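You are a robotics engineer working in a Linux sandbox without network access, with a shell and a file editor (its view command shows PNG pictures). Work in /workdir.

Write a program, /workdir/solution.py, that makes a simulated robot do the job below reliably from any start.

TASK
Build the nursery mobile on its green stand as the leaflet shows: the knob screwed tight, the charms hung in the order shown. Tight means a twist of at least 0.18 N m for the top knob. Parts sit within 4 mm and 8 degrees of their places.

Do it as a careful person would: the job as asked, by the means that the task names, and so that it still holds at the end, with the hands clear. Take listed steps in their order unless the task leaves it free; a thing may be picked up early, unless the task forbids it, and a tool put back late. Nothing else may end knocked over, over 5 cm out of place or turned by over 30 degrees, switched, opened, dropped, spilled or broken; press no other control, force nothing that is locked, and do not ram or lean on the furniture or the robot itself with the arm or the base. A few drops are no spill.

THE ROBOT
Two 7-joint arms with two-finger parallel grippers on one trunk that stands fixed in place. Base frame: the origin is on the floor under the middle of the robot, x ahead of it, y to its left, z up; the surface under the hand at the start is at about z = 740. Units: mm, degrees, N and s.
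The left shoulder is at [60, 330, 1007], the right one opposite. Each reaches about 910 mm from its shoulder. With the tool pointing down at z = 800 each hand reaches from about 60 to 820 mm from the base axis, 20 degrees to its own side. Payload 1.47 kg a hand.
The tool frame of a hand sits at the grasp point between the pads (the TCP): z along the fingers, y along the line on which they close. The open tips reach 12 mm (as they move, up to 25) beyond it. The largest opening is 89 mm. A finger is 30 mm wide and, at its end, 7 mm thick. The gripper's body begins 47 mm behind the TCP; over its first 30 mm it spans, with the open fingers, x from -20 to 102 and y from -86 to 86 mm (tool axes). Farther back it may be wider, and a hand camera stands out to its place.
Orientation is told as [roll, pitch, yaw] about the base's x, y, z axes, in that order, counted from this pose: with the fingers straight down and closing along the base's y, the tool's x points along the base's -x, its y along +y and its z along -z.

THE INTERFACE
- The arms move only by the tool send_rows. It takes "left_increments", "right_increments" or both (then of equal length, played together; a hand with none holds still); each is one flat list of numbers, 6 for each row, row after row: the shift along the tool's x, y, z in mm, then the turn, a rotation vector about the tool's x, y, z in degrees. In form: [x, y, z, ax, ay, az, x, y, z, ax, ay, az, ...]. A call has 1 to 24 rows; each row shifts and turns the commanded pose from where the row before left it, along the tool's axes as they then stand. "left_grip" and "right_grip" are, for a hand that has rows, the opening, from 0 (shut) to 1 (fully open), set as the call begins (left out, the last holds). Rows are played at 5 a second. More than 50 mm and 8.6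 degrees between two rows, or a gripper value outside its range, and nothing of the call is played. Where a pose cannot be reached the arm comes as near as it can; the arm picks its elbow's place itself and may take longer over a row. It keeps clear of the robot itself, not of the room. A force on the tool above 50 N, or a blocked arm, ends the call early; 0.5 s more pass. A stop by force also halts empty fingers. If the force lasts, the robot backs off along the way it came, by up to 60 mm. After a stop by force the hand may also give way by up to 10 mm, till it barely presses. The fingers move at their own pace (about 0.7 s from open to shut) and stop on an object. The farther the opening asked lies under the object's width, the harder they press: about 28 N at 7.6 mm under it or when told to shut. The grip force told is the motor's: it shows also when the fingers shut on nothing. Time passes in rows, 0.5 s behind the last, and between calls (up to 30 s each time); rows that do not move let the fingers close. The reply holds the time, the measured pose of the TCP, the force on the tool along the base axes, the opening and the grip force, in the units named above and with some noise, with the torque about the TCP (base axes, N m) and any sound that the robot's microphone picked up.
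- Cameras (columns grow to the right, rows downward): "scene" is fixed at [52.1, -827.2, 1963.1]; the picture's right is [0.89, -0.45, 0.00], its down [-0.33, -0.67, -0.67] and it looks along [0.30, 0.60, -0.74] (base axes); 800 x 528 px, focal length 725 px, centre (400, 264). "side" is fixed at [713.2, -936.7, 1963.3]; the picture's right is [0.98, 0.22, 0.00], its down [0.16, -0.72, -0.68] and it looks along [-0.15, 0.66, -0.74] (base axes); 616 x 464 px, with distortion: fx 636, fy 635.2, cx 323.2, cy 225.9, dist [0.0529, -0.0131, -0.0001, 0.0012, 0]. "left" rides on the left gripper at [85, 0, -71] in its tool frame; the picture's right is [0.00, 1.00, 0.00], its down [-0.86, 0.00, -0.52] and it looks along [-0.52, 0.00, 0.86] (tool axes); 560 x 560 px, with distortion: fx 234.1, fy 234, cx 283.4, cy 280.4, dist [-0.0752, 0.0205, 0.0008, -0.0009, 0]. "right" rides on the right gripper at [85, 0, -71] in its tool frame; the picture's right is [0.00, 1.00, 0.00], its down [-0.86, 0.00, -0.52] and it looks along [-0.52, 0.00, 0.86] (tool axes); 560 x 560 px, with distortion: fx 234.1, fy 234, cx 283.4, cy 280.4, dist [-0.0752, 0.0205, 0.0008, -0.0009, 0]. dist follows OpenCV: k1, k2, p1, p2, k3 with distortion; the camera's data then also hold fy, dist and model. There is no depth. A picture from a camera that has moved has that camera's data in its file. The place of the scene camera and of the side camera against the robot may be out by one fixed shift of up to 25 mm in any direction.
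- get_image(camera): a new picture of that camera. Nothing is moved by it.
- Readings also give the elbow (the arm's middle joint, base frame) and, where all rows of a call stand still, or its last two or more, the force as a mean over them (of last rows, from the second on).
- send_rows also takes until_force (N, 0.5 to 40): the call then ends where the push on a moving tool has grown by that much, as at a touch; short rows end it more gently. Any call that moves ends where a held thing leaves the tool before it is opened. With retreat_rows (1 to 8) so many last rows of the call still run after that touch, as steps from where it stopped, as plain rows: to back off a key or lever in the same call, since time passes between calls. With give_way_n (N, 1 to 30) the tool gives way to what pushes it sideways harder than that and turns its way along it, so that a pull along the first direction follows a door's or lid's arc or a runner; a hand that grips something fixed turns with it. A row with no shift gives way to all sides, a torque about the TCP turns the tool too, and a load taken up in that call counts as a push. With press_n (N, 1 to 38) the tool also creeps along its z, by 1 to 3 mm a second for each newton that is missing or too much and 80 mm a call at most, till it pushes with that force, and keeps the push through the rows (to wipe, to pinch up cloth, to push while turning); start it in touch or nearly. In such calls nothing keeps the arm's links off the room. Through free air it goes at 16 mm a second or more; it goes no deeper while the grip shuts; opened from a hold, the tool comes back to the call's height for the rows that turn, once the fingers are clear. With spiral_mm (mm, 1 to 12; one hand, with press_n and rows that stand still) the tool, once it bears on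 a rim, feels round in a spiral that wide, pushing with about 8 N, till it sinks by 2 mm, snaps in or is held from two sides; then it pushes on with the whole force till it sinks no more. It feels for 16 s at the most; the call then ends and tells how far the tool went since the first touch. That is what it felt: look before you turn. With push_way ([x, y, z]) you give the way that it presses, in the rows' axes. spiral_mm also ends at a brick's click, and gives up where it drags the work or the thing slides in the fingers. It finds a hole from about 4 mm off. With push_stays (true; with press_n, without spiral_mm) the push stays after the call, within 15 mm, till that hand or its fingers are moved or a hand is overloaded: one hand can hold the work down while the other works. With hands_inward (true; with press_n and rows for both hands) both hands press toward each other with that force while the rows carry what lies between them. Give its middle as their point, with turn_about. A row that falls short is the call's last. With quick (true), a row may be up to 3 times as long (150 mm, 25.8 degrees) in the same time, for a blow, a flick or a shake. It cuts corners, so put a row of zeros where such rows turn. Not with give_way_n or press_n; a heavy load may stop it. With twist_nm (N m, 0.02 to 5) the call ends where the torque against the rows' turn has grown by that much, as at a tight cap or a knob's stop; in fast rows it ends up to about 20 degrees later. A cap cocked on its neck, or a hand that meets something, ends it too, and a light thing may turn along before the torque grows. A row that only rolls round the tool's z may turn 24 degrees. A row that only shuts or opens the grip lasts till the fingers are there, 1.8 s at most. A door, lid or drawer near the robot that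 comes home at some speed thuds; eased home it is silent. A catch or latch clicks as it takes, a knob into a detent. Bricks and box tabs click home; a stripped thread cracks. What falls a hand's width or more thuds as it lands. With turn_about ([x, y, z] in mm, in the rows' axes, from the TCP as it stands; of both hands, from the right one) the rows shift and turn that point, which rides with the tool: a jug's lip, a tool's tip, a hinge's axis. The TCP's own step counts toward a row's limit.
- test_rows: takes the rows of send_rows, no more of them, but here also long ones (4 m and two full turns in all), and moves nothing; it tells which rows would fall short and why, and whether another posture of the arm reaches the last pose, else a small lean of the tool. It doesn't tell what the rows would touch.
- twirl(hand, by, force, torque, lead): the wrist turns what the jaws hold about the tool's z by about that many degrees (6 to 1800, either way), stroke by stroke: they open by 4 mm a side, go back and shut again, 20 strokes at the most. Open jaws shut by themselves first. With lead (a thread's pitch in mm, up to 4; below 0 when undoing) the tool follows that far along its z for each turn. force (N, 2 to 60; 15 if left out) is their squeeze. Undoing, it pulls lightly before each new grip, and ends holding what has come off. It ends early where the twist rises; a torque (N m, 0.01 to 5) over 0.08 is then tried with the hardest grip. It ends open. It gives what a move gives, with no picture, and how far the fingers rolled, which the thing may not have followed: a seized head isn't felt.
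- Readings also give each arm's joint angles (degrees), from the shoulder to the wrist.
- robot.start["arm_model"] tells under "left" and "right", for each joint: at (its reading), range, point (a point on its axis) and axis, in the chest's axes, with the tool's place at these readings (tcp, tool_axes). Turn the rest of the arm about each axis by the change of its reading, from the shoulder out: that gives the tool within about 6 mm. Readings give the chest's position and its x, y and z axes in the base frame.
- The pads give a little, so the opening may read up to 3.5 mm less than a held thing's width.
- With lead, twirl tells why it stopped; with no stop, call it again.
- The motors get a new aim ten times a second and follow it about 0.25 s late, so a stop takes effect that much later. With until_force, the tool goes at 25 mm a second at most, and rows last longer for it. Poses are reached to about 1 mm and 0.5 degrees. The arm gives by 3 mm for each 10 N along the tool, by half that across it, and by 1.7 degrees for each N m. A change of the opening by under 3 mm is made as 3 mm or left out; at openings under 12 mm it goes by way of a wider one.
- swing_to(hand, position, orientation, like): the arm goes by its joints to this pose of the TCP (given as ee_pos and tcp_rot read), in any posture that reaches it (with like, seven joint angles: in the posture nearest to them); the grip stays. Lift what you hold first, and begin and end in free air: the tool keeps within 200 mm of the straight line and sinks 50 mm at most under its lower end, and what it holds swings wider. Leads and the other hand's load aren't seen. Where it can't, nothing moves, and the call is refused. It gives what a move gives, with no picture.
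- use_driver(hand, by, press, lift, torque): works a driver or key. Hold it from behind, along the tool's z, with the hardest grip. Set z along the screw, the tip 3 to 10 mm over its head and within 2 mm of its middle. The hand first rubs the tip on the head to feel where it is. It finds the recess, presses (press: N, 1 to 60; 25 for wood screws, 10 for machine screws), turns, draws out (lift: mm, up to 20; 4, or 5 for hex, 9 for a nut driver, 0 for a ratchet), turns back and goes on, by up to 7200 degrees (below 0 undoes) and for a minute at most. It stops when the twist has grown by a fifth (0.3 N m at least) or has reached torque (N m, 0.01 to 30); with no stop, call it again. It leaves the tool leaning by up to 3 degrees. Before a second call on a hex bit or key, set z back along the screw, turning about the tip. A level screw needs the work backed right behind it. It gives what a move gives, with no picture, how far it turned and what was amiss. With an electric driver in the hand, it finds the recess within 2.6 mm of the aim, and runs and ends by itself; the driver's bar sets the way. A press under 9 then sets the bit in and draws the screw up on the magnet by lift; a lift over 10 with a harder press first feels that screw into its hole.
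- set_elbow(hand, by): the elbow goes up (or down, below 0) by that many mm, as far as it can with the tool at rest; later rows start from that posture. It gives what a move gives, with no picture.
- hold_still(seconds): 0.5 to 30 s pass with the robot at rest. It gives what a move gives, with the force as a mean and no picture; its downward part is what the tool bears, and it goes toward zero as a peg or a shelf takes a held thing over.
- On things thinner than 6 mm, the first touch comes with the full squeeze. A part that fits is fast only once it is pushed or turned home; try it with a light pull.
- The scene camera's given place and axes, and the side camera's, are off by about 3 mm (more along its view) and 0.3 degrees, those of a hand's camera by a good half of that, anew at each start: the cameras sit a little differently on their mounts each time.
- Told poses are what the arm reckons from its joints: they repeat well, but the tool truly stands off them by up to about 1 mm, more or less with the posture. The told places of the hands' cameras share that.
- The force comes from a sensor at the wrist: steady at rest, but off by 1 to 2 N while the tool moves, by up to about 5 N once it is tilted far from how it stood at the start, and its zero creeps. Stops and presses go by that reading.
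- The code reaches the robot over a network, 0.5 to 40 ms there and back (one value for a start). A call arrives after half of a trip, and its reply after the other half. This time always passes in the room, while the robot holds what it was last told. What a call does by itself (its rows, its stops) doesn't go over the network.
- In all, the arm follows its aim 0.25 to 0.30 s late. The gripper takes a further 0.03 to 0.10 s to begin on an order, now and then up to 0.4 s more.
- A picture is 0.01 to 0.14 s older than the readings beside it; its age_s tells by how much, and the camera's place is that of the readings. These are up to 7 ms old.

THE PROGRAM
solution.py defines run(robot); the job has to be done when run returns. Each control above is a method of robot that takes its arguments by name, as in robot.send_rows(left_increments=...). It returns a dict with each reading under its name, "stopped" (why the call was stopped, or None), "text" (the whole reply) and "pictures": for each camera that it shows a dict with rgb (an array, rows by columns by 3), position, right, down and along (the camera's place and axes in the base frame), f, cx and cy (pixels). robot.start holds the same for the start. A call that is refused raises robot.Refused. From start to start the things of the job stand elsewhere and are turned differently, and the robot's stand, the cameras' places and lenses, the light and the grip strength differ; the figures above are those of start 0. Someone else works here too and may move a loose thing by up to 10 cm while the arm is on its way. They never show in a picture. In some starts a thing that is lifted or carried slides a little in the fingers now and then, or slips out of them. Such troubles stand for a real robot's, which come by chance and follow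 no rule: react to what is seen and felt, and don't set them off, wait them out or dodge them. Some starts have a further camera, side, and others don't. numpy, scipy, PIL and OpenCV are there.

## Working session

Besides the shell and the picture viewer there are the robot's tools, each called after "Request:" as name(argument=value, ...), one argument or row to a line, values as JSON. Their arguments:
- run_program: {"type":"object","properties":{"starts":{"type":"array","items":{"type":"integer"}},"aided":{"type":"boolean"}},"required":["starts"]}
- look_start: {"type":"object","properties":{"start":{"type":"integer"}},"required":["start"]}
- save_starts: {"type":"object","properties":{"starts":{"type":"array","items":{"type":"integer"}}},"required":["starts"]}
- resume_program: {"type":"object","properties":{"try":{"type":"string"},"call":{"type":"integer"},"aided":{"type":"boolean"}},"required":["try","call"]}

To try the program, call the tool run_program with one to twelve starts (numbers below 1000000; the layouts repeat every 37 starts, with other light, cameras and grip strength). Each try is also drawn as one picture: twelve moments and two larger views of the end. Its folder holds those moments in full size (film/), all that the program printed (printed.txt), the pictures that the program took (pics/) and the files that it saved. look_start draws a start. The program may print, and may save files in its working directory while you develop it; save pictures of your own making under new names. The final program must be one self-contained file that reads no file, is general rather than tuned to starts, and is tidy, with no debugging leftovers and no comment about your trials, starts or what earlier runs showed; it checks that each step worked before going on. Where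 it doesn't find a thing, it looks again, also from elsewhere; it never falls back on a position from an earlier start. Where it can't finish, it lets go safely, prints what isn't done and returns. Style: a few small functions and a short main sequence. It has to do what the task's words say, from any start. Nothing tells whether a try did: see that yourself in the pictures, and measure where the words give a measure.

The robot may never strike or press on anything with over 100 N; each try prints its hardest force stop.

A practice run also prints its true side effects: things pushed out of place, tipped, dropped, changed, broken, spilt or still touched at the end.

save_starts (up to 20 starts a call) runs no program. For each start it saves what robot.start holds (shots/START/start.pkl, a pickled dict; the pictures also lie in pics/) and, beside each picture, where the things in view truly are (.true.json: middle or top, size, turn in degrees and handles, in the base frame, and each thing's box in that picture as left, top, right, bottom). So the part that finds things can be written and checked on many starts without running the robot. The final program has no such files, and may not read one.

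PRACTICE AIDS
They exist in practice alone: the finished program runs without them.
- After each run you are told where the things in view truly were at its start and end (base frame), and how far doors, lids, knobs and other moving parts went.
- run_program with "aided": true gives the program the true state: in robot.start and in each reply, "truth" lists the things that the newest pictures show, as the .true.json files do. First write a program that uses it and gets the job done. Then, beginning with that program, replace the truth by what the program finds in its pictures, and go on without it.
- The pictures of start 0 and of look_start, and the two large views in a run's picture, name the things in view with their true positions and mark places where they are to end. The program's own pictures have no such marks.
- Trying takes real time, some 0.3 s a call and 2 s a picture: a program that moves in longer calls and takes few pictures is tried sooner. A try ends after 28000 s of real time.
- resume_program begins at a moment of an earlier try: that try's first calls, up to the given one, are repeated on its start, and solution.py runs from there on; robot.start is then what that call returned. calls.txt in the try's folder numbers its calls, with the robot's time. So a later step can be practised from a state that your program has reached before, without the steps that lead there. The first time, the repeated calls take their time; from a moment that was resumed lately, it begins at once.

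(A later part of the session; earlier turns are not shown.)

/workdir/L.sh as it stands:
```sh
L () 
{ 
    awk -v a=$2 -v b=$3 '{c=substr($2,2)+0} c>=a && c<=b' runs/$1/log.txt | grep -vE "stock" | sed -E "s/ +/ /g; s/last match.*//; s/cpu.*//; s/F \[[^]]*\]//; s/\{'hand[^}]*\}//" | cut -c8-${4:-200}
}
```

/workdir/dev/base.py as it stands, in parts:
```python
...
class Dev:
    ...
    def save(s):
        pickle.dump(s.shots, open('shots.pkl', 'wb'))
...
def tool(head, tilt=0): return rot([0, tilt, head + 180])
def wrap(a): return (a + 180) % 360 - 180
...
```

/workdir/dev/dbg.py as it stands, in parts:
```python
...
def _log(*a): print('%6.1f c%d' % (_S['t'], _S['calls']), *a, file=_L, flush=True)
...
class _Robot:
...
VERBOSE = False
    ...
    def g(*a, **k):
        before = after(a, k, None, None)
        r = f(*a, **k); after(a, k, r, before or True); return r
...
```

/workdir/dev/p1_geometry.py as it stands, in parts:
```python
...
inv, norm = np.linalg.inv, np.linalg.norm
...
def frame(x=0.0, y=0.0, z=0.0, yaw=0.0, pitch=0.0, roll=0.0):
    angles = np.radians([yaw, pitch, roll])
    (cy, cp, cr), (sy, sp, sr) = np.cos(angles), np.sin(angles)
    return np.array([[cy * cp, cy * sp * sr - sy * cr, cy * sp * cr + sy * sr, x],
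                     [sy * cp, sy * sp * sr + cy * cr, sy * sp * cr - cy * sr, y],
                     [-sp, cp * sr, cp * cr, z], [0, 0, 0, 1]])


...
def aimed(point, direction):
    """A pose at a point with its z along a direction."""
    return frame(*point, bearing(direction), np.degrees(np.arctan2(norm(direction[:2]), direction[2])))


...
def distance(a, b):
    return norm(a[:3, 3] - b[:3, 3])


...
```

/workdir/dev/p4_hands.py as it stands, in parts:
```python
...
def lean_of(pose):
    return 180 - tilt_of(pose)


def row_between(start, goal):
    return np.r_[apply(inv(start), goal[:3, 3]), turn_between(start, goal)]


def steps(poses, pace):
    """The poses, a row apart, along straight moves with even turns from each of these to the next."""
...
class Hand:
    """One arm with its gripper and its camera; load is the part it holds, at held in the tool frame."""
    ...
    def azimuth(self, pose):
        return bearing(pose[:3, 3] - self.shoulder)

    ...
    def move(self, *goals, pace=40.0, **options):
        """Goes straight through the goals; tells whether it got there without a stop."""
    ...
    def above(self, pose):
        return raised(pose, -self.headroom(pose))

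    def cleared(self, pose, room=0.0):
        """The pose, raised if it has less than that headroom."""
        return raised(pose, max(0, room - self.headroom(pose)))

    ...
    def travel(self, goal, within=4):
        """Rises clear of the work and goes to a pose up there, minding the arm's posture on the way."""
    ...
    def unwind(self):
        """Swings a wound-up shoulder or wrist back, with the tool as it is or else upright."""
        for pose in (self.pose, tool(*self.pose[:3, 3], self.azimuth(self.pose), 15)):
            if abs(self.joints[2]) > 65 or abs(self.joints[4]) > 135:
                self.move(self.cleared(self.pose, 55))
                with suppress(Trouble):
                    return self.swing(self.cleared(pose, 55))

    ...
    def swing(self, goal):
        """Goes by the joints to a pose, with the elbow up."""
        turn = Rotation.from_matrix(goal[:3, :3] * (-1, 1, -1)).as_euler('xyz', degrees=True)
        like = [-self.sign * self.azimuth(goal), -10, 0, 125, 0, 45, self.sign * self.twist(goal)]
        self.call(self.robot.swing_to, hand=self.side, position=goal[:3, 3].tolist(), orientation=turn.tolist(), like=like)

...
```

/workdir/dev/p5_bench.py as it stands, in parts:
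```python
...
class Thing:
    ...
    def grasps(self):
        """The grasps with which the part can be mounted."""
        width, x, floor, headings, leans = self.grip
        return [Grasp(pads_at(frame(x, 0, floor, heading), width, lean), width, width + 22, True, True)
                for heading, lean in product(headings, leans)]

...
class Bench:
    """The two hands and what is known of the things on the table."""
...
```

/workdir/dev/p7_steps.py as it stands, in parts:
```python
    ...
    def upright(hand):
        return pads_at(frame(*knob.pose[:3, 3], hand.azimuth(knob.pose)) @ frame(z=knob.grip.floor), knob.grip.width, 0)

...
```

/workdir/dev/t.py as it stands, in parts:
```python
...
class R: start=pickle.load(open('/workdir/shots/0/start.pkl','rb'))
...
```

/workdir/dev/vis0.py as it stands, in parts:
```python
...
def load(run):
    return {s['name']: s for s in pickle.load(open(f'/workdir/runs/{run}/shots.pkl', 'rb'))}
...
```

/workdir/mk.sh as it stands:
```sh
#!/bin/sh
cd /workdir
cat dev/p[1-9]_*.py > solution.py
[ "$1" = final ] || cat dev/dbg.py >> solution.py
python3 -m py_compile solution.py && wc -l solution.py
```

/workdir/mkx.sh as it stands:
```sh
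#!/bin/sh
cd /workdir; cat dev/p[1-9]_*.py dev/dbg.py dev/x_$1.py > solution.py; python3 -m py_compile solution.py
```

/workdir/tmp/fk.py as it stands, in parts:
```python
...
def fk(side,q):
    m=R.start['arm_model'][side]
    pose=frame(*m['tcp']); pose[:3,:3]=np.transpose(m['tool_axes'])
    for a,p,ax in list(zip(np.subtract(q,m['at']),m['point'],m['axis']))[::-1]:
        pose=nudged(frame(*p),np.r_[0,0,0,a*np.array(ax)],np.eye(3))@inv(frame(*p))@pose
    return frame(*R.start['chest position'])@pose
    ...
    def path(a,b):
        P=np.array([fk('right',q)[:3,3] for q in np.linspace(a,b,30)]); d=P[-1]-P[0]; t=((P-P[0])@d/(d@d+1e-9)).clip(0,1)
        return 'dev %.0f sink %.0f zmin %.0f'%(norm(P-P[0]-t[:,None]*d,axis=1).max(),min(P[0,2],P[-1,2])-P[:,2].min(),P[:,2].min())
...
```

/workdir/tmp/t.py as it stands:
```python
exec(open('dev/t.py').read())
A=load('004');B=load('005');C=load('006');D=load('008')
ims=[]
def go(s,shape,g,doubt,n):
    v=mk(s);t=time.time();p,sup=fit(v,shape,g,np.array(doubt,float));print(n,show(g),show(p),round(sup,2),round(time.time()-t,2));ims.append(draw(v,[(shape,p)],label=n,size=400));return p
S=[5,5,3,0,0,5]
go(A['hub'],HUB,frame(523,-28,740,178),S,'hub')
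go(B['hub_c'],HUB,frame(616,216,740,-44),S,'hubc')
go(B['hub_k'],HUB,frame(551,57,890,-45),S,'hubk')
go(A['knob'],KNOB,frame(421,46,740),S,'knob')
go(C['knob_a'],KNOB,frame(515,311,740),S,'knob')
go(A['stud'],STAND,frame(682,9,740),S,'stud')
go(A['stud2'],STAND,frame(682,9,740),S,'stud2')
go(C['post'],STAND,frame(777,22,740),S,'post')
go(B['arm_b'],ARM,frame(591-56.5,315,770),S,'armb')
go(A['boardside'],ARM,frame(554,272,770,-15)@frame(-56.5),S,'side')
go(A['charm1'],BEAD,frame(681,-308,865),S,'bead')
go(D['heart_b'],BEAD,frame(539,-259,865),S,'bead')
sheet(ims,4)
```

```bash
cd /workdir && . ./L.sh; L 032_start84 505 600 220; sed -n 530,560p runs/032_start84/calls.txt | cut -c1-150; cat dev/t.py; python3 - <<'E'
exec(open('/workdir/dev/t.py').read())
print(R.start['arm_model'])
E
```

```text
c506 send_rows right {'until_force': 3.5} [541.5 195.4 953.3]  w 15.7 J [ 30 35 31 84 -55 48 69] stopped in row 11 (right hand): the force on the tool changed by as much as was asked; the
c506 lower -0.5
c510 refit #79 moon score 0.78 [550.7 196.1 920. 16.1 0.4 0.3] d [-0.6 -0.9 -0. 1.6 0.4 0.3]
c510 plan cloud [ 567.9 -177.2 865. 21.3 -0. 0. ] right proper lean 45 twist 8 
c515 refit #80 cloud score 1.00 [ 569.3 -180.2 865. 21.3 0. 0. ] d [ 0.2 -3.3 0. -0. 0. -0. ]
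c521 refit #81 cloud score 1.00 [ 568.4 -180.2 865. 21.3 0. 0. ] d [-0.8 0.3 0. -0. -0. -0. ]
c529 grip right w 15.7 of 16 at [ 556.8 -184.5 898.1 21.4 -45.1 180. ] exact
c533 TROUBLE #81 ('the right arm refuses: it found no way there; nothing moved',) ['travel', 'unwind', 'swing', 'call'] 
c534 TROUBLE #81 ('the right arm refuses: it found no way there; nothing moved',) ['travel', 'unwind', 'swing', 'call'] 
c536 TROUBLE #81 ('the right arm refuses: it found no way there; nothing moved',) ['travel', 'unwind', 'swing', 'call'] 
c537 TROUBLE #81 ('the right arm refuses: it found no way there; nothing moved',) ['travel', 'unwind', 'swing', 'call'] 
c539 set_elbow right  [ 555.5 -28.2 1082.2]  w 15.7 J [ 175 -28 -110 89 112 -59 -110] 
c540 refit #82 hub score 0.94 [580.6 80. 890. 13.7 -0. -0. ] d [-0.7 -0.4 0. -0.4 -0. -0. ]
c540 refit #82 arm score 0.75 [598.6 84.3 912. 14.7 -0. 0. ] d [ 0.4 -0.1 0. 1. -0. 0. ]
c541 TROUBLE #82 ('the right arm refuses: it found no way there; nothing moved',) ['travel', 'unwind', 'swing', 'call'] 
c542 TROUBLE #82 ('the right arm refuses: it found no way there; nothing moved',) ['travel', 'unwind', 'swing', 'call'] 
c543 SHORT right [ 561.7 -24.6 1125.9] [ 175 -43 -92 77 96 -78 -114] ['right hand out of reach, approached as far as the arm can: row 1 (row 1: joint 1 at its end (1 is at the shoulder); short by 20.0 mm and 1.0 d
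c544 set_elbow right  [ 561.9 -25. 1126.3]  w 15.7 J [ 175 -43 -92 77 96 -78 -115] 
c545 SHORT right [ 561.5 -25.8 1129.9] [ 175 -43 -91 76 96 -79 -115] ['right hand out of reach, approached as far as the arm can: row 1 (row 1: joint 1 at its end (1 is at the shoulder); short by 8.0 mm and 0.0 de
c545 TROUBLE #82 ('the right arm refuses: it found no way there; nothing moved',) ['travel', 'unwind', 'swing', 'call'] 
c546 SHORT right [ 562.2 -27.4 1132.1] [ 175 -43 -91 77 96 -78 -115] ['right hand out of reach, approached as far as the arm can: row 1 (row 1: joint 1 at its end (1 is at the shoulder); short by 4.0 mm and 0.0 de
c546 TROUBLE #82 ('the right arm refuses: it found no way there; nothing moved',) ['travel', 'unwind', 'swing', 'call'] 
c547 SHORT right [ 563.7 -26.8 1132.2] [ 176 -43 -91 76 96 -78 -115] ['right hand out of reach, approached as far as the arm can: row 1 (row 1: joint 1 at its end (1 is at the shoulder); short by 36.0 mm and 1.0 d
c548 set_elbow right  [ 563.5 -26.6 1132.2]  w 15.7 J [ 176 -43 -91 76 96 -78 -115] 
c549 SHORT right [ 564.2 -27.1 1132.1] [ 176 -43 -91 76 96 -78 -115] ['right hand out of reach, approached as far as the arm can: row 1 (row 1: joint 1 at its end (1 is at the shoulder); short by 19.0 mm and 0.0 d
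c550 SHORT right [ 565.7 -26.5 1132. ] [ 175 -43 -91 76 96 -78 -115] ['right hand out of reach, approached as far as the arm can: row 1 (row 1: joint 1 at its end (1 is at the shoulder); short by 19.0 mm and 0.0 d
c551 SHORT right [ 565.7 -26.5 1132.1] [ 175 -43 -91 76 96 -78 -115] ['right hand out of reach, approached as far as the arm can: row 1 (row 1: joint 1 at its end (1 is at the shoulder); short by 19.0 mm and 0.0 d
c552 SHORT right [ 566.7 -27. 1131.8] [ 175 -43 -91 76 96 -78 -115] ['right hand out of reach, approached as far as the arm can: row 1 (row 1: joint 1 at its end (1 is at the shoulder); short by 19.0 mm and 0.0 de
c552 TROUBLE #82 ('the right hand cannot reach its place',) ['hang_charm', 'thread_in', 'travel', 'settle'] 
c553 TROUBLE #82 ('the right arm refuses: it found no way there; nothing moved',) ['travel', 'unwind', 'swing', 'call'] 
c554 TROUBLE #82 ('the right arm refuses: it found no way there; nothing moved',) ['travel', 'unwind', 'swing', 'call'] 
c556 set_elbow right  [ 555.3 -191.2 1118.9]  w 15.7 J [ 169 -35 -120 56 142 -85 -147] 
c557 TROUBLE #82 ('the right arm refuses: it found no way there; nothing moved',) ['travel', 'unwind', 'swing', 'call'] 
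c558 TROUBLE #82 ('the right arm refuses: it found no way there; nothing moved',) ['travel', 'unwind', 'swing', 'call'] 
c559 SHORT right [ 543.6 -332.5 1105.7] [ 172 -36 -161 44 170 -95 -175] ['right hand out of reach, approached as far as the arm can: row 5 (row 5: joint 6, 7 at its end (1 is at the shoulder); short by 22.0 mm and
c560 SHORT right [ 543.3 -331.8 1108. ] [ 171 -35 -161 45 169 -94 -175] ['right hand out of reach, approached as far as the arm can: row 1 (row 1: joint 6, 7 at its end (1 is at the shoulder); short by 14.0 mm and
c560 TROUBLE #82 ('the right arm refuses: it found no way there; nothing moved',) ['travel', 'unwind', 'swing', 'call'] 
c561 SHORT right [ 542.8 -332. 1110.1] [ 171 -35 -160 44 169 -95 -175] ['right hand out of reach, approached as far as the arm can: row 1 (row 1: joint 6, 7 at its end (1 is at the shoulder); short by 12.0 mm and 
c561 TROUBLE #82 ('the right arm refuses: it found no way there; nothing moved',) ['travel', 'unwind', 'swing', 'call'] 
c562 SHORT right [ 540.7 -341.2 1107.5] [ 170 -34 -160 47 169 -94 -176] ['right hand out of reach, approached as far as the arm can: row 1 (row 1: joint 6, 7 at its end (1 is at the shoulder); short by 19.0 mm and
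c563 SHORT right [ 539.1 -351.9 1105.2] [ 168 -35 -158 46 168 -95 -176] ['right hand out of reach, approached as far as the arm can: row 1 (row 1: joint 6, 7 at its end (1 is at the shoulder); short by 10.0 mm and
c564 SHORT right [ 538. -358.5 1102.5] [ 166 -35 -155 47 166 -95 -176] ['right hand out of reach, approached as far as the arm can: row 1 (row 1: joint 6, 7 at its end (1 is at the shoulder); short by 9.0 mm and 1
c565 SHORT right [ 536.8 -366.6 1101.5] [ 163 -35 -152 48 165 -94 -176] ['right hand out of reach, approached as far as the arm can: row 1 (row 1: joint 6, 7 at its end (1 is at the shoulder); short by 8.0 mm and 
c566 SHORT right [ 535.7 -369.5 1100.3] [ 163 -34 -152 49 164 -94 -176] ['right hand out of reach, approached as far as the arm can: row 1 (row 1: joint 6, 7 at its end (1 is at the shoulder); short by 15.0 mm and
c566 TROUBLE #82 ('the right hand cannot reach its place',) ['back_off', 'park', 'travel', 'settle'] 
c567 SHORT right [ 535.6 -369.8 1103. ] [ 163 -35 -152 48 164 -95 -176] ['right hand out of reach, approached as far as the arm can: row 1 (row 1: joint 6, 7 at its end (1 is at the shoulder); short by 18.0 mm and
c567 TROUBLE #82 ('the right arm refuses: it found no way there; nothing moved',) ['travel', 'unwind', 'swing', 'call'] 
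c568 SHORT right [ 533.7 -369.7 1105.6] [ 162 -34 -151 48 164 -95 -176] ['right hand out of reach, approached as far as the arm can: row 1 (row 1: joint 6, 7 at its end (1 is at the shoulder); short by 15.0 mm and
c568 TROUBLE #82 ('the right arm refuses: it found no way there; nothing moved',) ['travel', 'unwind', 'swing', 'call'] 
c569 SHORT right [ 533.7 -372.2 1104. ] [ 162 -34 -151 49 164 -94 -176] ['right hand out of reach, approached as far as the arm can: row 1 (row 1: joint 6, 7 at its end (1 is at the shoulder); short by 23.0 mm and
c570 SHORT right [ 533.4 -375.4 1102.8] [ 161 -34 -150 50 164 -94 -176] ['right hand out of reach, approached as far as the arm can: row 1 (row 1: joint 6, 7 at its end (1 is at the shoulder); short by 13.0 mm and
c571 SHORT right [ 533.5 -377.8 1101.5] [ 160 -34 -149 50 163 -94 -176] ['right hand out of reach, approached as far as the arm can: row 1 (row 1: joint 6, 7 at its end (1 is at the shoulder); short by 13.0 mm and
c572 SHORT right [ 532.4 -380.6 1100.5] [ 160 -35 -149 49 163 -95 -176] ['right hand out of reach, approached as far as the arm can: row 1 (row 1: joint 6, 7 at its end (1 is at the shoulder); short by 12.0 mm and
c573 SHORT right [ 532.7 -382.6 1099.3] [ 159 -35 -148 50 162 -94 -176] ['right hand out of reach, approached as far as the arm can: row 1 (row 1: joint 6, 7 at its end (1 is at the shoulder); short by 11.0 mm and
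c573 TROUBLE #82 ('the right hand cannot reach its place',) ['back_off', 'park', 'travel', 'settle'] 
c574 SHORT right [ 531.5 -382.1 1101.6] [ 159 -35 -148 49 162 -95 -176] ['right hand out of reach, approached as far as the arm can: row 1 (row 1: joint 6, 7 at its end (1 is at the shoulder); short by 19.0 mm and
c574 TROUBLE #82 ('the right arm refuses: it found no way there; nothing moved',) ['travel', 'unwind', 'swing', 'call'] 
c575 SHORT right [ 530.5 -381.8 1103.7] [ 159 -34 -148 50 162 -94 -176] ['right hand out of reach, approached as far as the arm can: row 1 (row 1: joint 6, 7 at its end (1 is at the shoulder); short by 16.0 mm and
c575 TROUBLE #82 ('the right arm refuses: it found no way there; nothing moved',) ['travel', 'unwind', 'swing', 'call'] 
c576 SHORT right [ 530.9 -384.3 1102.8] [ 159 -34 -147 50 162 -94 -176] ['right hand out of reach, approached as far as the arm can: row 1 (row 1: joint 6, 7 at its end (1 is at the shoulder); short by 18.0 mm and
c577 SHORT right [ 530.4 -386.4 1101.6] [ 158 -34 -146 50 161 -94 -176] ['right hand out of reach, approached as far as the arm can: row 1 (row 1: joint 6, 7 at its end (1 is at the shoulder); short by 17.0 mm and
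c578 SHORT right [ 529.7 -388.1 1100.6] [ 157 -34 -146 51 162 -94 -176] ['right hand out of reach, approached as far as the arm can: row 1 (row 1: joint 6, 7 at its end (1 is at the shoulder); short by 16.0 mm and
c579 SHORT right [ 529.8 -390.4 1099.6] [ 157 -34 -146 51 161 -94 -176] ['right hand out of reach, approached as far as the arm can: row 1 (row 1: joint 6, 7 at its end (1 is at the shoulder); short by 15.0 mm and
c580 SHORT right [ 530.1 -391.9 1098.5] [ 157 -35 -145 50 161 -95 -176] ['right hand out of reach, approached as far as the arm can: row 1 (row 1: joint 6, 7 at its end (1 is at the shoulder); short by 14.0 mm and
c580 TROUBLE #82 ('the right hand cannot reach its place',) ['back_off', 'park', 'travel', 'settle'] 
c581 SHORT right [ 529.3 -391.1 1100.6] [ 157 -35 -145 50 161 -95 -176] ['right hand out of reach, approached as far as the arm can: row 1 (row 1: joint 6, 7 at its end (1 is at the shoulder); short by 20.0 mm and
c581 TROUBLE #82 ('the right arm refuses: it found no way there; nothing moved',) ['travel', 'unwind', 'swing', 'call'] 
c582 SHORT right [ 528.5 -390.9 1103.3] [ 156 -34 -145 51 161 -94 -176] ['right hand out of reach, approached as far as the arm can: row 1 (row 1: joint 6, 7 at its end (1 is at the shoulder); short by 17.0 mm and
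c582 TROUBLE #82 ('the right arm refuses: it found no way there; nothing moved',) ['travel', 'unwind', 'swing', 'call'] 
c584 TROUBLE #82 ('the right arm refuses: it found no way there; nothing moved',) ['travel', 'unwind', 'swing', 'call'] 
c585 TROUBLE #82 ('the right arm refuses: it found no way there; nothing moved',) ['travel', 'unwind', 'swing', 'call'] 
c587 TROUBLE #82 ('the right arm refuses: it found no way there; nothing moved',) ['travel', 'unwind', 'swing', 'call'] 
c588 TROUBLE #82 ('the right arm refuses: it found no way there; nothing moved',) ['travel', 'unwind', 'swing', 'call'] 
c591 TROUBLE #83 ('the right arm refuses: it found no way there; nothing moved',) ['travel', 'unwind', 'swing', 'call'] 
c592 TROUBLE #83 ('the right arm refuses: it found no way there; nothing moved',) ['travel', 'unwind', 'swing', 'call'] 
c594 set_elbow right  [ 565.5 -330.4 1089.6]  w 15.7 J [ 142 -16 -129 82 161 -60 -166] 
c595 TROUBLE #83 ('the right arm refuses: it found no way there; nothing moved',) ['travel', 'unwind', 'swing', 'call'] 
c596 TROUBLE #83 ('the right arm refuses: it found no way there; nothing moved',) ['travel', 'unwind', 'swing', 'call'] 
c598 set_elbow right  [ 510.4 -329.7 1089.9]  w 15.7 J [ 156 -14 -148 80 171 -73 -173] 
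c600 TROUBLE #84 ('the right arm refuses: it found no way there; nothing moved',) ['travel', 'unwind', 'swing', 'call'] 
530 880.6 s send_rows
531 882.5 s send_rows
532 884.7 s send_rows
533 885.7 s send_rows
534 886.5 s send_rows
535 887.7 s send_rows
536 888.7 s send_rows
537 889.5 s send_rows
538 891.1 s send_rows
539 892.0 s set_elbow
540 892.0 s get_image
541 893.5 s send_rows
542 894.3 s send_rows
543 895.1 s send_rows
544 896.0 s set_elbow
545 896.8 s send_rows
546 897.6 s send_rows
547 898.4 s send_rows
548 899.2 s set_elbow
549 900.0 s send_rows
550 900.8 s send_rows
551 901.6 s send_rows
552 902.3 s send_rows
553 903.2 s send_rows
554 904.0 s send_rows
555 905.8 s send_rows
556 907.1 s set_elbow
557 907.9 s send_rows
558 908.7 s send_rows
559 910.5 s send_rows
560 911.2 s send_rows
import pickle,sys,time,glob,json
for f in sorted(glob.glob('/workdir/dev/p[1-6]_*.py')): exec(open(f).read())
np.set_printoptions(suppress=True,precision=2,linewidth=200)
def load(run):
    return {s['name']: s for s in pickle.load(open(glob.glob(f'/workdir/runs/{run}*/shots.pkl')[0], 'rb'))}
def mk(s,off=(0,0,0),wood=None):
    r=s['read'];p=s['pic']['position']
    h=min(('left','right'),key=lambda h:np.linalg.norm(np.array(r[h+'_ee_pos'])-p))
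    return View(s['pic'],r[h+'_gripper_width'],np.array(off,float),wood)
def draw(v,items,k=3,pad=14,label='',size=None):
    pts=[]
    for shape,pose in items:
        p,_=shape.outline(apply(inv(pose),v.eye[:3,3])); w=apply(pose,p); s=v.shows(w); pts.append(v.project(w[s]))
    a=np.vstack(pts)
    if len(a)==0: a=np.array([[100,100.],[400,400]])
    lo=np.maximum(a.min(0).astype(int)-pad,0);hi=np.minimum(a.max(0).astype(int)+pad,560)
    if size: k=min(size/(hi-lo))
    im=cv2.resize((v.rgb[lo[1]:hi[1],lo[0]:hi[0]]*255).astype(np.uint8),None,fx=k,fy=k,interpolation=cv2.INTER_CUBIC)
    for q in a: cv2.circle(im,tuple((((q-lo+.5)*k-.5)*16).round().astype(int)),14,(255,0,0),-1,cv2.LINE_AA,4)
    cv2.putText(im,label,(2,11),0,0.4,(255,255,0),1)
    return im
def sheet(ims,cols,fn='/workdir/tmp/a.png'):
    h=max(i.shape[0] for i in ims);w=max(i.shape[1] for i in ims)
    W=np.zeros((h*((len(ims)+cols-1)//cols),w*cols,3),np.uint8)
    for k,i in enumerate(ims): W[k//cols*h:k//cols*h+i.shape[0],k%cols*w:k%cols*w+i.shape[1]]=i
    cv2.imwrite(fn,W[...,::-1])
def show(p): return np.r_[p[:3,3],Rotation.from_matrix(p[:3,:3]).as_euler('xyz',degrees=True)[::-1]]

def surveys():
    out={}
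    for f in sorted(glob.glob('/workdir/runs/009_*')+glob.glob('/workdir/runs/01[01]_*'),key=lambda f:int(f.split('start')[1])):
        out[int(f.split('start')[1])]={s['name']:s for s in pickle.load(open(f+'/shots.pkl','rb'))}
    return out
def truth(n):
    T={}
    for f in glob.glob(f'/workdir/shots/{n%37}/pics/000_*.true.json'):
        for x in json.load(open(f))['things']:
            l=T.setdefault(x['name'],[])
            if not any(y['centre']==x['centre'] for y in l): l.append(x)
    return T

SH={'stand':STAND,'hub':HUB,'knob':KNOB,'arm':ARM,'leaflet':LEAFLET,'rack':RACK,'board':BOARD,'wall':WALL,**CHARMS}
def shots(run):
    S=pickle.load(open(glob.glob(f'/workdir/runs/{run}/shots.pkl')[0],'rb'))
    for s in S: s['pic']['rgb']=cv2.imdecode(s['pic']['rgb'],1)
    return S
def vw(s): return View(s['pic'],s['opening'],s['offset'],s['wood'])
class R: start=pickle.load(open('/workdir/shots/0/start.pkl','rb'))
def bench_at(S,i):
    b=Bench(R)
    for t,(n,p,m) in zip(b.things,S[i]['things']): t.pose,t.mounted=p,m
    b.area=(350,900,-600,650); b.site=b.stand.pose
    return b
def case(run,i,name):
    S=shots(run); k=next(j for j in range(i+1,len(S)) if all(p is not None for n,p,m in S[j]['things'] if n==name))
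    b=bench_at(S,k)
    for t,(n,p,m) in zip(b.things,S[i]['things']):
        if p is not None: t.pose=p
    return S,b,[t for t in b.parts if t.name==name][0]
{'left': {'at': [68.26, -33.4, -49.37, 120.96, -24.9, 82.99, -152.69], 'range': [[-175.0, 175.0], [-116.0, 118.0], [-175.0, 175.0], [-3.0, 181.0], [-175.0, 175.0], [-95.0, 178.0], [-175.0, 175.0]], 'point': [[60.0, 330.0, 0.0], [60.0, 330.0, 0.0], [0.3, 479.8, 244.6], [47.8, 468.1, 263.4], [372.5, 337.3, 291.4], [372.5, 337.3, 291.4], [440.1, 302.4, 194.3]], 'axis': [[0.0, 0.0, -1.0], [0.9289, 0.3704, 0.0], [0.2039, -0.5113, -0.8349], [0.3702, 0.8297, -0.4177], [-0.8821, 0.455, 0.1222], [0.4585, 0.8887, 0.0002], [0.0001, -0.0003, 1.0]], 'slides': [False, False, False, False, False, False, False], 'tcp': [440.1, 302.5, 44.5], 'tool_axes': [[-1.0, -0.0003, 0.0001], [-0.0003, 1.0, 0.0003], [-0.0001, 0.0003, -1.0]]}, 'right': {'at': [-8.27, 8.38, -31.04, 94.3, 4.42, 78.57, 140.15], 'range': [[-175.0, 175.0], [-116.0, 118.0], [-175.0, 175.0], [-3.0, 181.0], [-175.0, 175.0], [-95.0, 178.0], [-175.0, 175.0]], 'point': [[60.0, -330.0, 0.0], [60.0, -330.0, 0.0], [102.3, -336.1, 289.9], [142.4, -369.3, 283.3], [415.5, -590.0, 291.0], [415.5, -590.0, 291.0], [473.8, -638.7, 193.9]], 'axis': [[0.0, 0.0, 1.0], [0.1438, 0.9896, 0.0], [0.1443, -0.021, 0.9893], [0.628, 0.7746, -0.0752], [0.7517, -0.6288, -0.1988], [0.6417, 0.767, 0.0003], [-0.0003, 0.0007, -1.0]], 'slides': [False, False, False, False, False, False, False], 'tcp': [473.7, -638.6, 44.1], 'tool_axes': [[-1.0, 0.0012, 0.0003], [0.0012, 1.0, 0.0007], [-0.0003, 0.0007, -1.0]]}}
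```

```bash
cd /workdir && cat > tmp/fk2.py <<'E'
exec(open('/workdir/tmp/fk.py').read().split("if __name__")[0])
from scipy.optimize import least_squares
rng=np.random.default_rng(1)
h=Hand(R,'right'); lo,hi=np.array(R.start['arm_model']['right']['range']).T
import os
if os.path.exists('tmp/wound.npy'): Q=np.load('tmp/wound.npy')
else:
    Q=[[175,-43,-91,77,96,-78,-115],[169,-35,-120,56,142,-85,-147],[157,-36,-139,50,160,-95,-175],[175,-56,-93,98,75,-47,-116],[-92,64,135,150,-73,52,44],[-90,-35,154,83,-46,61,101]]
    while len(Q)<120:
        p=frame(rng.uniform(400,750),rng.uniform(-450,250)); g=tool(*p[:2,3],rng.uniform(1050,1150),h.azimuth(p)+rng.uniform(-90,90),rng.choice([0,15,45,55]))
        r=least_squares(lambda q:row_between(fk('right',q),g)*[1,1,1,4,4,4],rng.uniform(lo,hi)*[1,.4,1,1,1,.7,1],bounds=(lo,hi),max_nfev=30)
        q=r.x
        if r.cost<1 and abs(q[1])<60 and (abs(q[2])>65 or abs(q[4])>135): Q.append(q)
    Q=np.array(Q); np.save('tmp/wound.npy',Q)
def way(q,mid,n=8):
    az=h.azimuth(fk('right',q))
    end=np.array([az,-10,0,110,0,60,0])
    out=[]
    for s in np.linspace(0,1,n+1)[1:]:
        j=q+(end-q)*s
        b=np.sin(np.pi*s)
        j[1]*=1-b*mid[0]; j[5]*=1-b*mid[1]; j[3]+=b*(mid[2]-j[3])*mid[3]
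        j[0]=np.clip(j[0]+wrap(az-h.azimuth(fk('right',j))),-174,174)
        out.append(j)
    return np.array(out)
if __name__=='__main__':
  for mid in ((0,0,0,0),(1,0,0,0),(1,0,100,1),(0,0,90,1),(1,1,100,1),(1,0,110,1)):
    res=[]
    for q in Q:
        W=way(q,mid,16); P=[fk('right',j) for j in W]
        r=[norm((p[:3,3]-h.shoulder)[:2]) for p in P]
        res.append((min(p[2,3] for p in P)-min(fk('right',q)[2,3],1150),max(p[2,3] for p in P),min(r),max(r),abs(np.diff(np.vstack([q,W]),axis=0)).max(),max(distance(a,b) for a,b in zip(P,P[1:]))))
    res=np.array(res); print(mid,'sink',np.percentile(res[:,0],[0,5,25]),'zmax',np.percentile(res[:,1],[50,100]),'r',res[:,2].min().round(),res[:,3].max().round(),'dq',res[:,4].max().round(),'step',res[:,5].max().round(), res[:6,0].round())
  print(fk('right',[0,-10,0,110,0,60,0])[:3,3],lean_of(fk('right',[0,-10,0,110,0,60,0])))
E
time python3 tmp/fk2.py
```

```text
(0, 0, 0, 0) sink [-266.51 -181.25  -93.39] zmax [1155.24 1607.3 ] r 345.0 778.0 dq 301.0 step 853.0 [ -16.   -1.    7.   83. -267.   32.]
(1, 0, 0, 0) sink [-206.65 -128.18  -63.35] zmax [1176.21 1564.56] r 360.0 757.0 dq 304.0 step 861.0 [ -16.   -1.   15.  112. -207.   89.]
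(1, 0, 100, 1) sink [-87.27 -55.7  -28.64] zmax [1183.12 1412.95] r 386.0 746.0 dq 304.0 step 867.0 [-16.  -1.  15. 112. -34.  64.]
(0, 0, 90, 1) sink [-148.7  -110.18  -34.46] zmax [1299.49 1595.34] r 392.0 764.0 dq 302.0 step 945.0 [-16.  -4. -37.  92. -11.  24.]
(1, 1, 100, 1) sink [-34.49 -29.3  -10.41] zmax [1343.9 1385.8] r 432.0 763.0 dq 307.0 step 952.0 [-16.  -1.  15. 112.   5.  74.]
(1, 0, 110, 1) sink [-141.77 -114.02  -83.63] zmax [1133.29 1335.21] r 380.0 742.0 dq 304.0 step 859.0 [-16.  -1.   6. 112. -79.  44.]
[ 567.64 -329.95 1115.46] 19.99212262707306
real	1m23.551s
user	1m22.036s
sys	0m0.141s
```

```bash
cd /workdir && cat > tmp/fk3.py <<'E'
exec(open('/workdir/tmp/fk2.py').read().split("if __name__=='__main__':\n  for")[0])
Q=[q for q in Q if abs(q[0]+q[2]-h.azimuth(fk('right',q)))<150]; print(len(Q))
for j4,keep6 in ((100,0),(110,0),(120,0),(100,1),(110,1)):
    res=[]
    for q in Q:
        az=h.azimuth(fk('right',q)); end=np.array([az,-10,0,110,0,60,0])
        mid=np.array([az-q[2]/2,0,q[2]/2,j4,q[4]/2,keep6*(q[5]+60)/2,q[6]/2])
        W=np.r_[np.linspace(q,mid,5)[1:],np.linspace(mid,end,5)[1:]]; P=[fk('right',j) for j in W]
        r=[norm((p[:3,3]-h.shoulder)[:2]) for p in P]
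        res.append((min(p[2,3] for p in P)-min(fk('right',q)[2,3],1115),max(p[2,3] for p in P),min(r),max(r),max(abs(h.azimuth(p)-az) for p in P),max(distance(a,b) for a,b in zip(P,P[1:]))))
    res=np.array(res); print(j4,keep6,'sink',np.percentile(res[:,0],[0,5,25]),'zmax',np.percentile(res[:,1],[50,100]),'r',res[:,2].min().round(),res[:,3].max().round(),'daz',np.percentile(res[:,4],[50,90,100]),'step',res[:,5].max().round(), res[:6,0].round())
E
time python3 tmp/fk3.py
```

```text
112
100 0 sink [-60.55 -22.15   0.46] zmax [1344.55 1447.8 ] r 438.0 774.0 daz [ 4.77 10.92 18.87] step 209.0 [  0.   0.  15. 112. -31. 117.]
110 0 sink [-98.47 -44.75 -14.04] zmax [1239.66 1391.4 ] r 428.0 770.0 daz [ 4.85 10.91 17.78] step 186.0 [  0.   0.  15. 112. -67.  95.]
120 0 sink [-135.84  -85.26  -42.47] zmax [1136.73 1351.36] r 417.0 764.0 daz [ 5.28 12.21 17.75] step 193.0 [   0.  -21.  -16.  112. -105.   73.]
100 1 sink [-105.65  -67.27  -27.94] zmax [1193.92 1455.59] r 387.0 748.0 daz [ 7.11 17.06 25.84] step 160.0 [   0.    0.   15.  112. -106.  101.]
110 1 sink [-140.45 -108.83  -82.72] zmax [1142.16 1389.71] r 378.0 742.0 daz [ 7.09 17.05 27.42] step 162.0 [   0.    0.   15.  112. -140.   44.]
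real	0m2.088s
user	0m2.668s
sys	0m0.075s
```

```bash
cd /workdir && for d in runs/032_start* runs/03[01]_*; do echo $d $(grep -c "swing_to" $d/log.txt) $(grep -c "refuses" $d/log.txt) $(grep -c set_elbow $d/log.txt); done; grep -h "swing_to" runs/032_start8[0-3,5-7]/log.txt | sed -E 's/ +/ /g; s/F \[[^]]*\]//' | awk '$1>30' | cut -c1-140 | head -30
```

```text
runs/032_start80 2 0 0
runs/032_start81 2 0 2
runs/032_start82 2 0 6
runs/032_start83 2 0 0
runs/032_start84 4 82 19
runs/032_start85 2 0 0
runs/032_start86 2 0 9
runs/032_start87 2 0 2
runs/030_start52 12 0 4
runs/031_start52 10 0 37
runs/031_start55 11 0 40
```

View /workdir/start0/pics/000_scene.png

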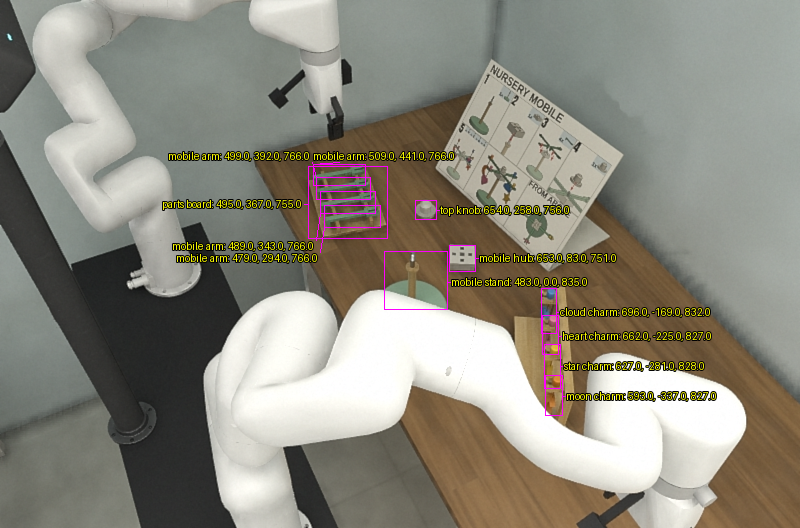

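```bash
cd /workdir && cp -r dev dev_v4 && python3 - <<'E'
import sys; sys.path.insert(0,'dev'); from ed import sub
sub('p4','''        while way:
            self.unwind()
            start,''','''        while way:
            if not self.unwind():
                self.untangle()
                way = steps((self.pose, goal), 38)[-len(way):]
            start,''')
sub('p4','''        """Swings a wound-up shoulder or wrist back, with the tool as it is or else upright."""
        for pose in (self.pose, tool(*self.pose[:3, 3], self.azimuth(self.pose), 15)):
            if abs(self.joints[2]) > 65 or abs(self.joints[4]) > 135:
                self.move(self.cleared(self.pose, 55))
                with suppress(Trouble):
                    return self.swing(self.cleared(pose, 55))
''','''        """Swings a wound-up shoulder or wrist back with the tool in its place; tells whether all is well."""
        with suppress(Trouble):
            if abs(self.joints[2]) > 65 or abs(self.joints[4]) > 135:
                self.move(self.cleared(self.pose, 65))
                self.swing(self.pose)
            return True
        return False

    def untangle(self):
        """Goes to an easy posture by way of one with a straight shoulder and wrist, in which both can turn freely."""
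        _, _, shoulder, _, wrist, _, roll = np.divide(self.joints, 2)
        straight, easy = (15 - shoulder, 0, shoulder, 100, wrist, 0, roll), (15, -10, 0, 108, 0, 60, 0)
        for joints in (*np.linspace(self.joints, straight, 5)[1:], *np.linspace(straight, easy, 5)[1:]):
            self.swing(self.pose_at(joints), joints.tolist())

    def pose_at(self, joints):
        """The tool's pose at these joint angles."""
        model = self.robot.start['arm_model'][self.side]
        pose = np.vstack([np.c_[np.transpose(model['tool_axes']), model['tcp']], (0, 0, 0, 1)])
        for angle, point, axis in reversed(list(zip(joints - model['at'], model['point'], model['axis']))):
            pose = aimed(point, axis) @ frame(yaw=angle) @ inv(aimed(point, axis)) @ pose
        return frame(*self.robot.start['chest position']) @ pose
''')
sub('p4','''    def swing(self, goal):
        """Goes by the joints to a pose, with the elbow up."""''','''    def swing(self, goal, like=None):
        """Goes by the joints to a pose, in a posture like the one given or else with the elbow up."""''')
sub('p4','''        like = [-self.sign''','''        like = like or [-self.sign''')
E
./mk.sh; cat > dev/x_unt.py <<'E'

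def run(robot):
    r=_Robot(robot); b=Bench(r); h=b.right
    c=b.charms[2]; g=c.grasps()[3]; h.load,h.grasp,h.held=c,g,inv(g.pose)
    global VERBOSE; VERBOSE=True
    _log('start',h.joints)
    try:
        h.travel(h.above(tool(700,110,1000,14,45)))
        h.travel(h.above(tool(540,-190,1000,21,45)))
    except Trouble as t: _log('T',t)
E
./mkx.sh unt
```

```text
1761 solution.py
```

Request:
resume_program(
  try="032_start84",
  call=533,
  aided=true,
)

```text
start 84: the program ran to its end; ended at 904 s after 15 calls; force stops 0; side effects: mobile cloud is still touched; picture: runs/033_start84/film.png
truly, at the start (base frame, mm): mobile stand middle [714.0, 22.0, 835.0], turned 114.0 degrees; mobile hub middle [515.0, 218.0, 751.0], turned 58.0 degrees; mobile arm middle [667.0, 350.0, 766.0], turned 0.0 degrees; mobile arm middle [666.0, 300.0, 766.0], turned 0.0 degrees; mobile arm middle [666.0, 250.0, 766.0], turned 0.0 degrees; mobile arm middle [666.0, 200.0, 766.0], turned 0.0 degrees; star charm middle [617.0, -303.0, 828.0], turned -69.0 degrees; cloud charm middle [569.0, -180.0, 832.0], turned -69.0 degrees; moon charm middle [641.0, -364.0, 827.0], turned -69.0 degrees; heart charm middle [593.0, -242.0, 827.0], turned -69.0 degrees; top knob middle [637.0, 516.0, 756.0], turned -134.0 degrees; charm stand middle [596.0, -276.0, 804.0], turned -159.0 degrees; parts board middle [668.0, 275.0, 755.0], turned -90.0 degrees
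truly, at the end (base frame, mm): mobile stand middle [580.0, 79.0, 835.0], turned 111.0 degrees; mobile hub middle [581.0, 79.0, 901.0], turned 14.0 degrees; mobile arm middle [562.0, 152.0, 908.0], turned 104.0 degrees; mobile arm middle [653.0, 98.0, 908.0], turned 15.0 degrees; mobile arm middle [599.0, 7.0, 908.0], turned -76.0 degrees; mobile arm middle [509.0, 59.0, 908.0], turned -164.0 degrees; star charm middle [617.0, -303.0, 828.0], turned -69.0 degrees; cloud charm middle [552.0, -185.0, 1015.0], turned -69.0 degrees; moon charm middle [551.0, 198.0, 882.0], turned -75.0 degrees; heart charm middle [465.0, 47.0, 882.0], turned 106.0 degrees; top knob middle [580.0, 79.0, 935.0], turned -125.0 degrees; charm stand middle [596.0, -276.0, 804.0], turned -159.0 degrees
```

```bash
cd /workdir && . ./L.sh; L 033_start84 0 30 150
```

```text
 start [100.5, -24.8, -60.3, 102.5, 138.8, -49.0, -151.4]
c1 send_rows right {} [ 526. -195.8 1147. ]  w 15.7 J [ 102 -25 -61 100 139 -51 -152] 
c1 TROUBLE #-1 ('the right arm refuses: it found no way there; nothing moved',) ['travel', 'unwind', 'swing', 'call'] 
c2 swing_to right [ 595. -243.1 1225.2]  w 15.7 J [ 89 -19 -54 101 121 -38 -133] 
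c3 swing_to right [ 638.7 -259.6 1296.3]  w 15.7 J [ 76 -13 -47 100 105 -26 -115] 
c4 swing_to right [ 672.8 -247.7 1327.1]  w 15.7 J [ 59 -6 -38 100 87 -12 -95] 
c5 swing_to right [ 707.4 -230.5 1299.2]  w 15.7 J [ 54 0 -39 100 72 0 -78] 
c6 swing_to right [ 688. -174.5 1282.7]  w 15.7 J [ 38 -2 -23 102 52 15 -57] 
c7 swing_to right [ 650.4 -142.2 1239.1]  w 15.7 J [ 36 -5 -20 104 33 30 -37] 
c8 swing_to right [ 605.2 -149.3 1181.5]  w 15.7 J [ 23 -7 -8 106 17 45 -19] 
c9 swing_to right [ 556.2 -197.4 1133.6]  w 15.7 J [ 14 -10 0 108 0 60 0] 
c10 send_rows right {} [ 614.3 -73.7 1112.1]  w 15.7 J [ 19 3 8 101 -9 45 16] 
c11 send_rows right {} [ 685.5 79.5 1087.5]  w 15.7 J [ 31 28 6 77 -29 38 39] 
c12 send_rows right {} [ 700.2 108.8 1082.4]  w 15.7 J [ 34 34 4 70 -32 38 42] 
c13 send_rows right {} [ 571.9 -130.9 1082.6]  w 15.7 J [ 15 -12 7 127 0 25 2] 
c14 send_rows right {} [ 539.9 -189.5 1081. ]  w 15.7 J [ 19 -23 -3 141 10 17 -13] 
```

Request:
resume_program(
  try="032_start84",
  call=560,
  aided=true,
)

```text
start 84: the program ran to its end; ended at 915 s after 6 calls; force stops 0; side effects: mobile cloud is still touched; picture: runs/034_start84/film.png
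truly, at the start (base frame, mm): mobile stand middle [714.0, 22.0, 835.0], turned 114.0 degrees; mobile hub middle [515.0, 218.0, 751.0], turned 58.0 degrees; mobile arm middle [667.0, 350.0, 766.0], turned 0.0 degrees; mobile arm middle [666.0, 300.0, 766.0], turned 0.0 degrees; mobile arm middle [666.0, 250.0, 766.0], turned 0.0 degrees; mobile arm middle [666.0, 200.0, 766.0], turned 0.0 degrees; star charm middle [617.0, -303.0, 828.0], turned -69.0 degrees; cloud charm middle [569.0, -180.0, 832.0], turned -69.0 degrees; moon charm middle [641.0, -364.0, 827.0], turned -69.0 degrees; heart charm middle [593.0, -242.0, 827.0], turned -69.0 degrees; top knob middle [637.0, 516.0, 756.0], turned -134.0 degrees; charm stand middle [596.0, -276.0, 804.0], turned -159.0 degrees; parts board middle [668.0, 275.0, 755.0], turned -90.0 degrees
truly, at the end (base frame, mm): mobile stand middle [580.0, 79.0, 835.0], turned 111.0 degrees; mobile hub middle [581.0, 79.0, 901.0], turned 14.0 degrees; mobile arm middle [562.0, 152.0, 908.0], turned 104.0 degrees; mobile arm middle [653.0, 98.0, 908.0], turned 15.0 degrees; mobile arm middle [599.0, 7.0, 908.0], turned -76.0 degrees; mobile arm middle [509.0, 59.0, 908.0], turned -164.0 degrees; star charm middle [617.0, -303.0, 828.0], turned -69.0 degrees; cloud charm middle [740.0, -396.0, 1282.0], turned -99.0 degrees; moon charm middle [551.0, 198.0, 882.0], turned -75.0 degrees; top knob middle [580.0, 79.0, 935.0], turned -125.0 degrees
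```

```bash
cd /workdir && . ./L.sh; L 034_start84 0 30 150; grep -n "cannot reach" runs/032_start82/log.txt | cut -c1-200
```

```text
 start [170.9, -35.8, -158.8, 43.7, 168.0, -95.4, -174.3]
c1 send_rows right {} [ 542.5 -332.5 1109.4]  w 15.7 J [ 170 -35 -159 45 168 -95 -174] 
c1 SHORT right [ 542.5 -332.5 1109.4] [ 170 -35 -159 45 168 -95 -174] ['right hand out of reach, approached as far as the arm can: row 1 (row 1
c1 TROUBLE #-1 ('the right arm refuses: it found no way there; nothing moved',) ['travel', 'unwind', 'swing', 'call'] 
c2 swing_to right [ 606.2 -428.3 1144.8]  w 15.7 J [ 147 -28 -128 60 140 -72 -149] 
c3 swing_to right [ 656.1 -464.8 1239.7]  w 15.7 J [ 134 -16 -122 72 128 -46 -132] 
c4 swing_to right [ 689.7 -390.6 1326.5]  w 15.7 J [ 111 -11 -94 87 100 -26 -106] 
c4 TROUBLE #-1 ('the right arm refuses: it found no way there; nothing moved',) ['travel', 'untangle', 'swing', 'call'] 
c4 T the right arm refuses: it found no way there; nothing moved
49: 234.0 c170 TROUBLE #24 ('the left hand cannot reach its place',) ['fit_arm', 'seat', 'travel', 'settle'] last match 0.95
57: 290.6 c208 TROUBLE #31 ('the left hand cannot reach its place',) ['fit_arm', 'seat', 'travel', 'settle'] last match 0.96
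```

```bash
cd /workdir && python3 - <<'E'
import sys; sys.path.insert(0,'dev'); from ed import sub
sub('p4','''straight, 5)[1:], *np.linspace(straight, easy, 5)[1:]):
            self.swing(self.pose_at(joints), joints.tolist())''','''straight, 5)[1:-1], *np.linspace(straight, easy, 5)[1:]):
            with suppress(Trouble):
                self.swing(self.pose_at(joints), joints.tolist())''')
E
./mkx.sh unt;  . ./L.sh; L 032_start82 150 215 170
```

```text
c157 grip left w 11.9 of 12 at [ 604.1 234.8 788.5 20. 0.3 -179.9] exact
c165 refit #24 hub score 0.95 [616.4 -96.1 889.8 10. -0. 2.8] d [ 0.9 0.6 -0.3 0.1 -0.1 2.5]
c166 SHORT left [ 571.1 -118.3 1000.6] [ 37 58 18 24 -16 99 -126] ['left hand out of reach, approached as far as the arm can: row 4 (row 4: the arm is stretched; s
c167 SHORT left [ 569.4 -120.6 999.8] [ 38 59 18 23 -16 99 -126] ['left hand out of reach, approached as far as the arm can: row 1 (row 1: the arm is stretched; sh
c168 SHORT left [ 567.5 -122.8 1000. ] [ 38 59 18 23 -15 99 -126] ['left hand out of reach, approached as far as the arm can: row 1 (row 1: the arm is stretched; s
c169 SHORT left [ 566.3 -124.7 999.1] [ 38 59 17 23 -15 99 -125] ['left hand out of reach, approached as far as the arm can: row 1 (row 1: the arm is stretched; sh
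c170 SHORT left [ 565.8 -125.7 999.1] [ 38 59 17 23 -15 99 -125] ['left hand out of reach, approached as far as the arm can: row 1 (row 1: the arm is stretched; sh
c170 TROUBLE #24 ('the left hand cannot reach its place',) ['fit_arm', 'seat', 'travel', 'settle'] 
c203 refit #31 hub score 0.96 [615.9 -96.4 889.8 10. -0.3 2.8] d [-0. 1.6 -0.2 -0.2 -0.3 2.8]
c204 SHORT left [ 571.1 -118.5 1000.7] [ 36 58 24 24 -21 99 -124] ['left hand out of reach, approached as far as the arm can: row 4 (row 4: the arm is stretched; s
c205 SHORT left [ 567.8 -122.2 1000. ] [ 37 59 24 24 -21 99 -124] ['left hand out of reach, approached as far as the arm can: row 1 (row 1: the arm is stretched; s
c206 SHORT left [ 566.4 -124.2 999.4] [ 37 58 23 25 -20 99 -124] ['left hand out of reach, approached as far as the arm can: row 1 (row 1: the arm is stretched; sh
c207 SHORT left [ 565.4 -125.9 998.6] [ 36 57 23 26 -20 98 -124] ['left hand out of reach, approached as far as the arm can: row 1 (row 1: the arm is stretched; sh
c208 SHORT left [ 564.1 -126.9 998.8] [ 37 57 23 26 -20 98 -123] ['left hand out of reach, approached as far as the arm can: row 1 (row 1: the arm is stretched; sh
c208 TROUBLE #31 ('the left hand cannot reach its place',) ['fit_arm', 'seat', 'travel', 'settle'] 
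```

Request:
resume_program(
  try="032_start84",
  call=560,
  aided=true,
)

```text
start 84: the program ran to its end; ended at 935 s after 24 calls; force stops 0; side effects: mobile cloud is still touched; picture: runs/035_start84/film.png
truly, at the start (base frame, mm): mobile stand middle [714.0, 22.0, 835.0], turned 114.0 degrees; mobile hub middle [515.0, 218.0, 751.0], turned 58.0 degrees; mobile arm middle [667.0, 350.0, 766.0], turned 0.0 degrees; mobile arm middle [666.0, 300.0, 766.0], turned 0.0 degrees; mobile arm middle [666.0, 250.0, 766.0], turned 0.0 degrees; mobile arm middle [666.0, 200.0, 766.0], turned 0.0 degrees; star charm middle [617.0, -303.0, 828.0], turned -69.0 degrees; cloud charm middle [569.0, -180.0, 832.0], turned -69.0 degrees; moon charm middle [641.0, -364.0, 827.0], turned -69.0 degrees; heart charm middle [593.0, -242.0, 827.0], turned -69.0 degrees; top knob middle [637.0, 516.0, 756.0], turned -134.0 degrees; charm stand middle [596.0, -276.0, 804.0], turned -159.0 degrees; parts board middle [668.0, 275.0, 755.0], turned -90.0 degrees
truly, at the end (base frame, mm): mobile stand middle [580.0, 79.0, 835.0], turned 111.0 degrees; mobile hub middle [581.0, 79.0, 901.0], turned 14.0 degrees; mobile arm middle [562.0, 152.0, 908.0], turned 104.0 degrees; mobile arm middle [653.0, 98.0, 908.0], turned 15.0 degrees; mobile arm middle [599.0, 7.0, 908.0], turned -76.0 degrees; mobile arm middle [509.0, 59.0, 908.0], turned -164.0 degrees; star charm middle [617.0, -303.0, 828.0], turned -69.0 degrees; cloud charm middle [553.0, -186.0, 1015.0], turned -67.0 degrees; moon charm middle [551.0, 198.0, 882.0], turned -75.0 degrees; heart charm middle [465.0, 47.0, 882.0], turned 106.0 degrees; top knob middle [580.0, 79.0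, 935.0], turned -125.0 degrees; charm stand middle [596.0, -276.0, 804.0], turned -159.0 degrees
```

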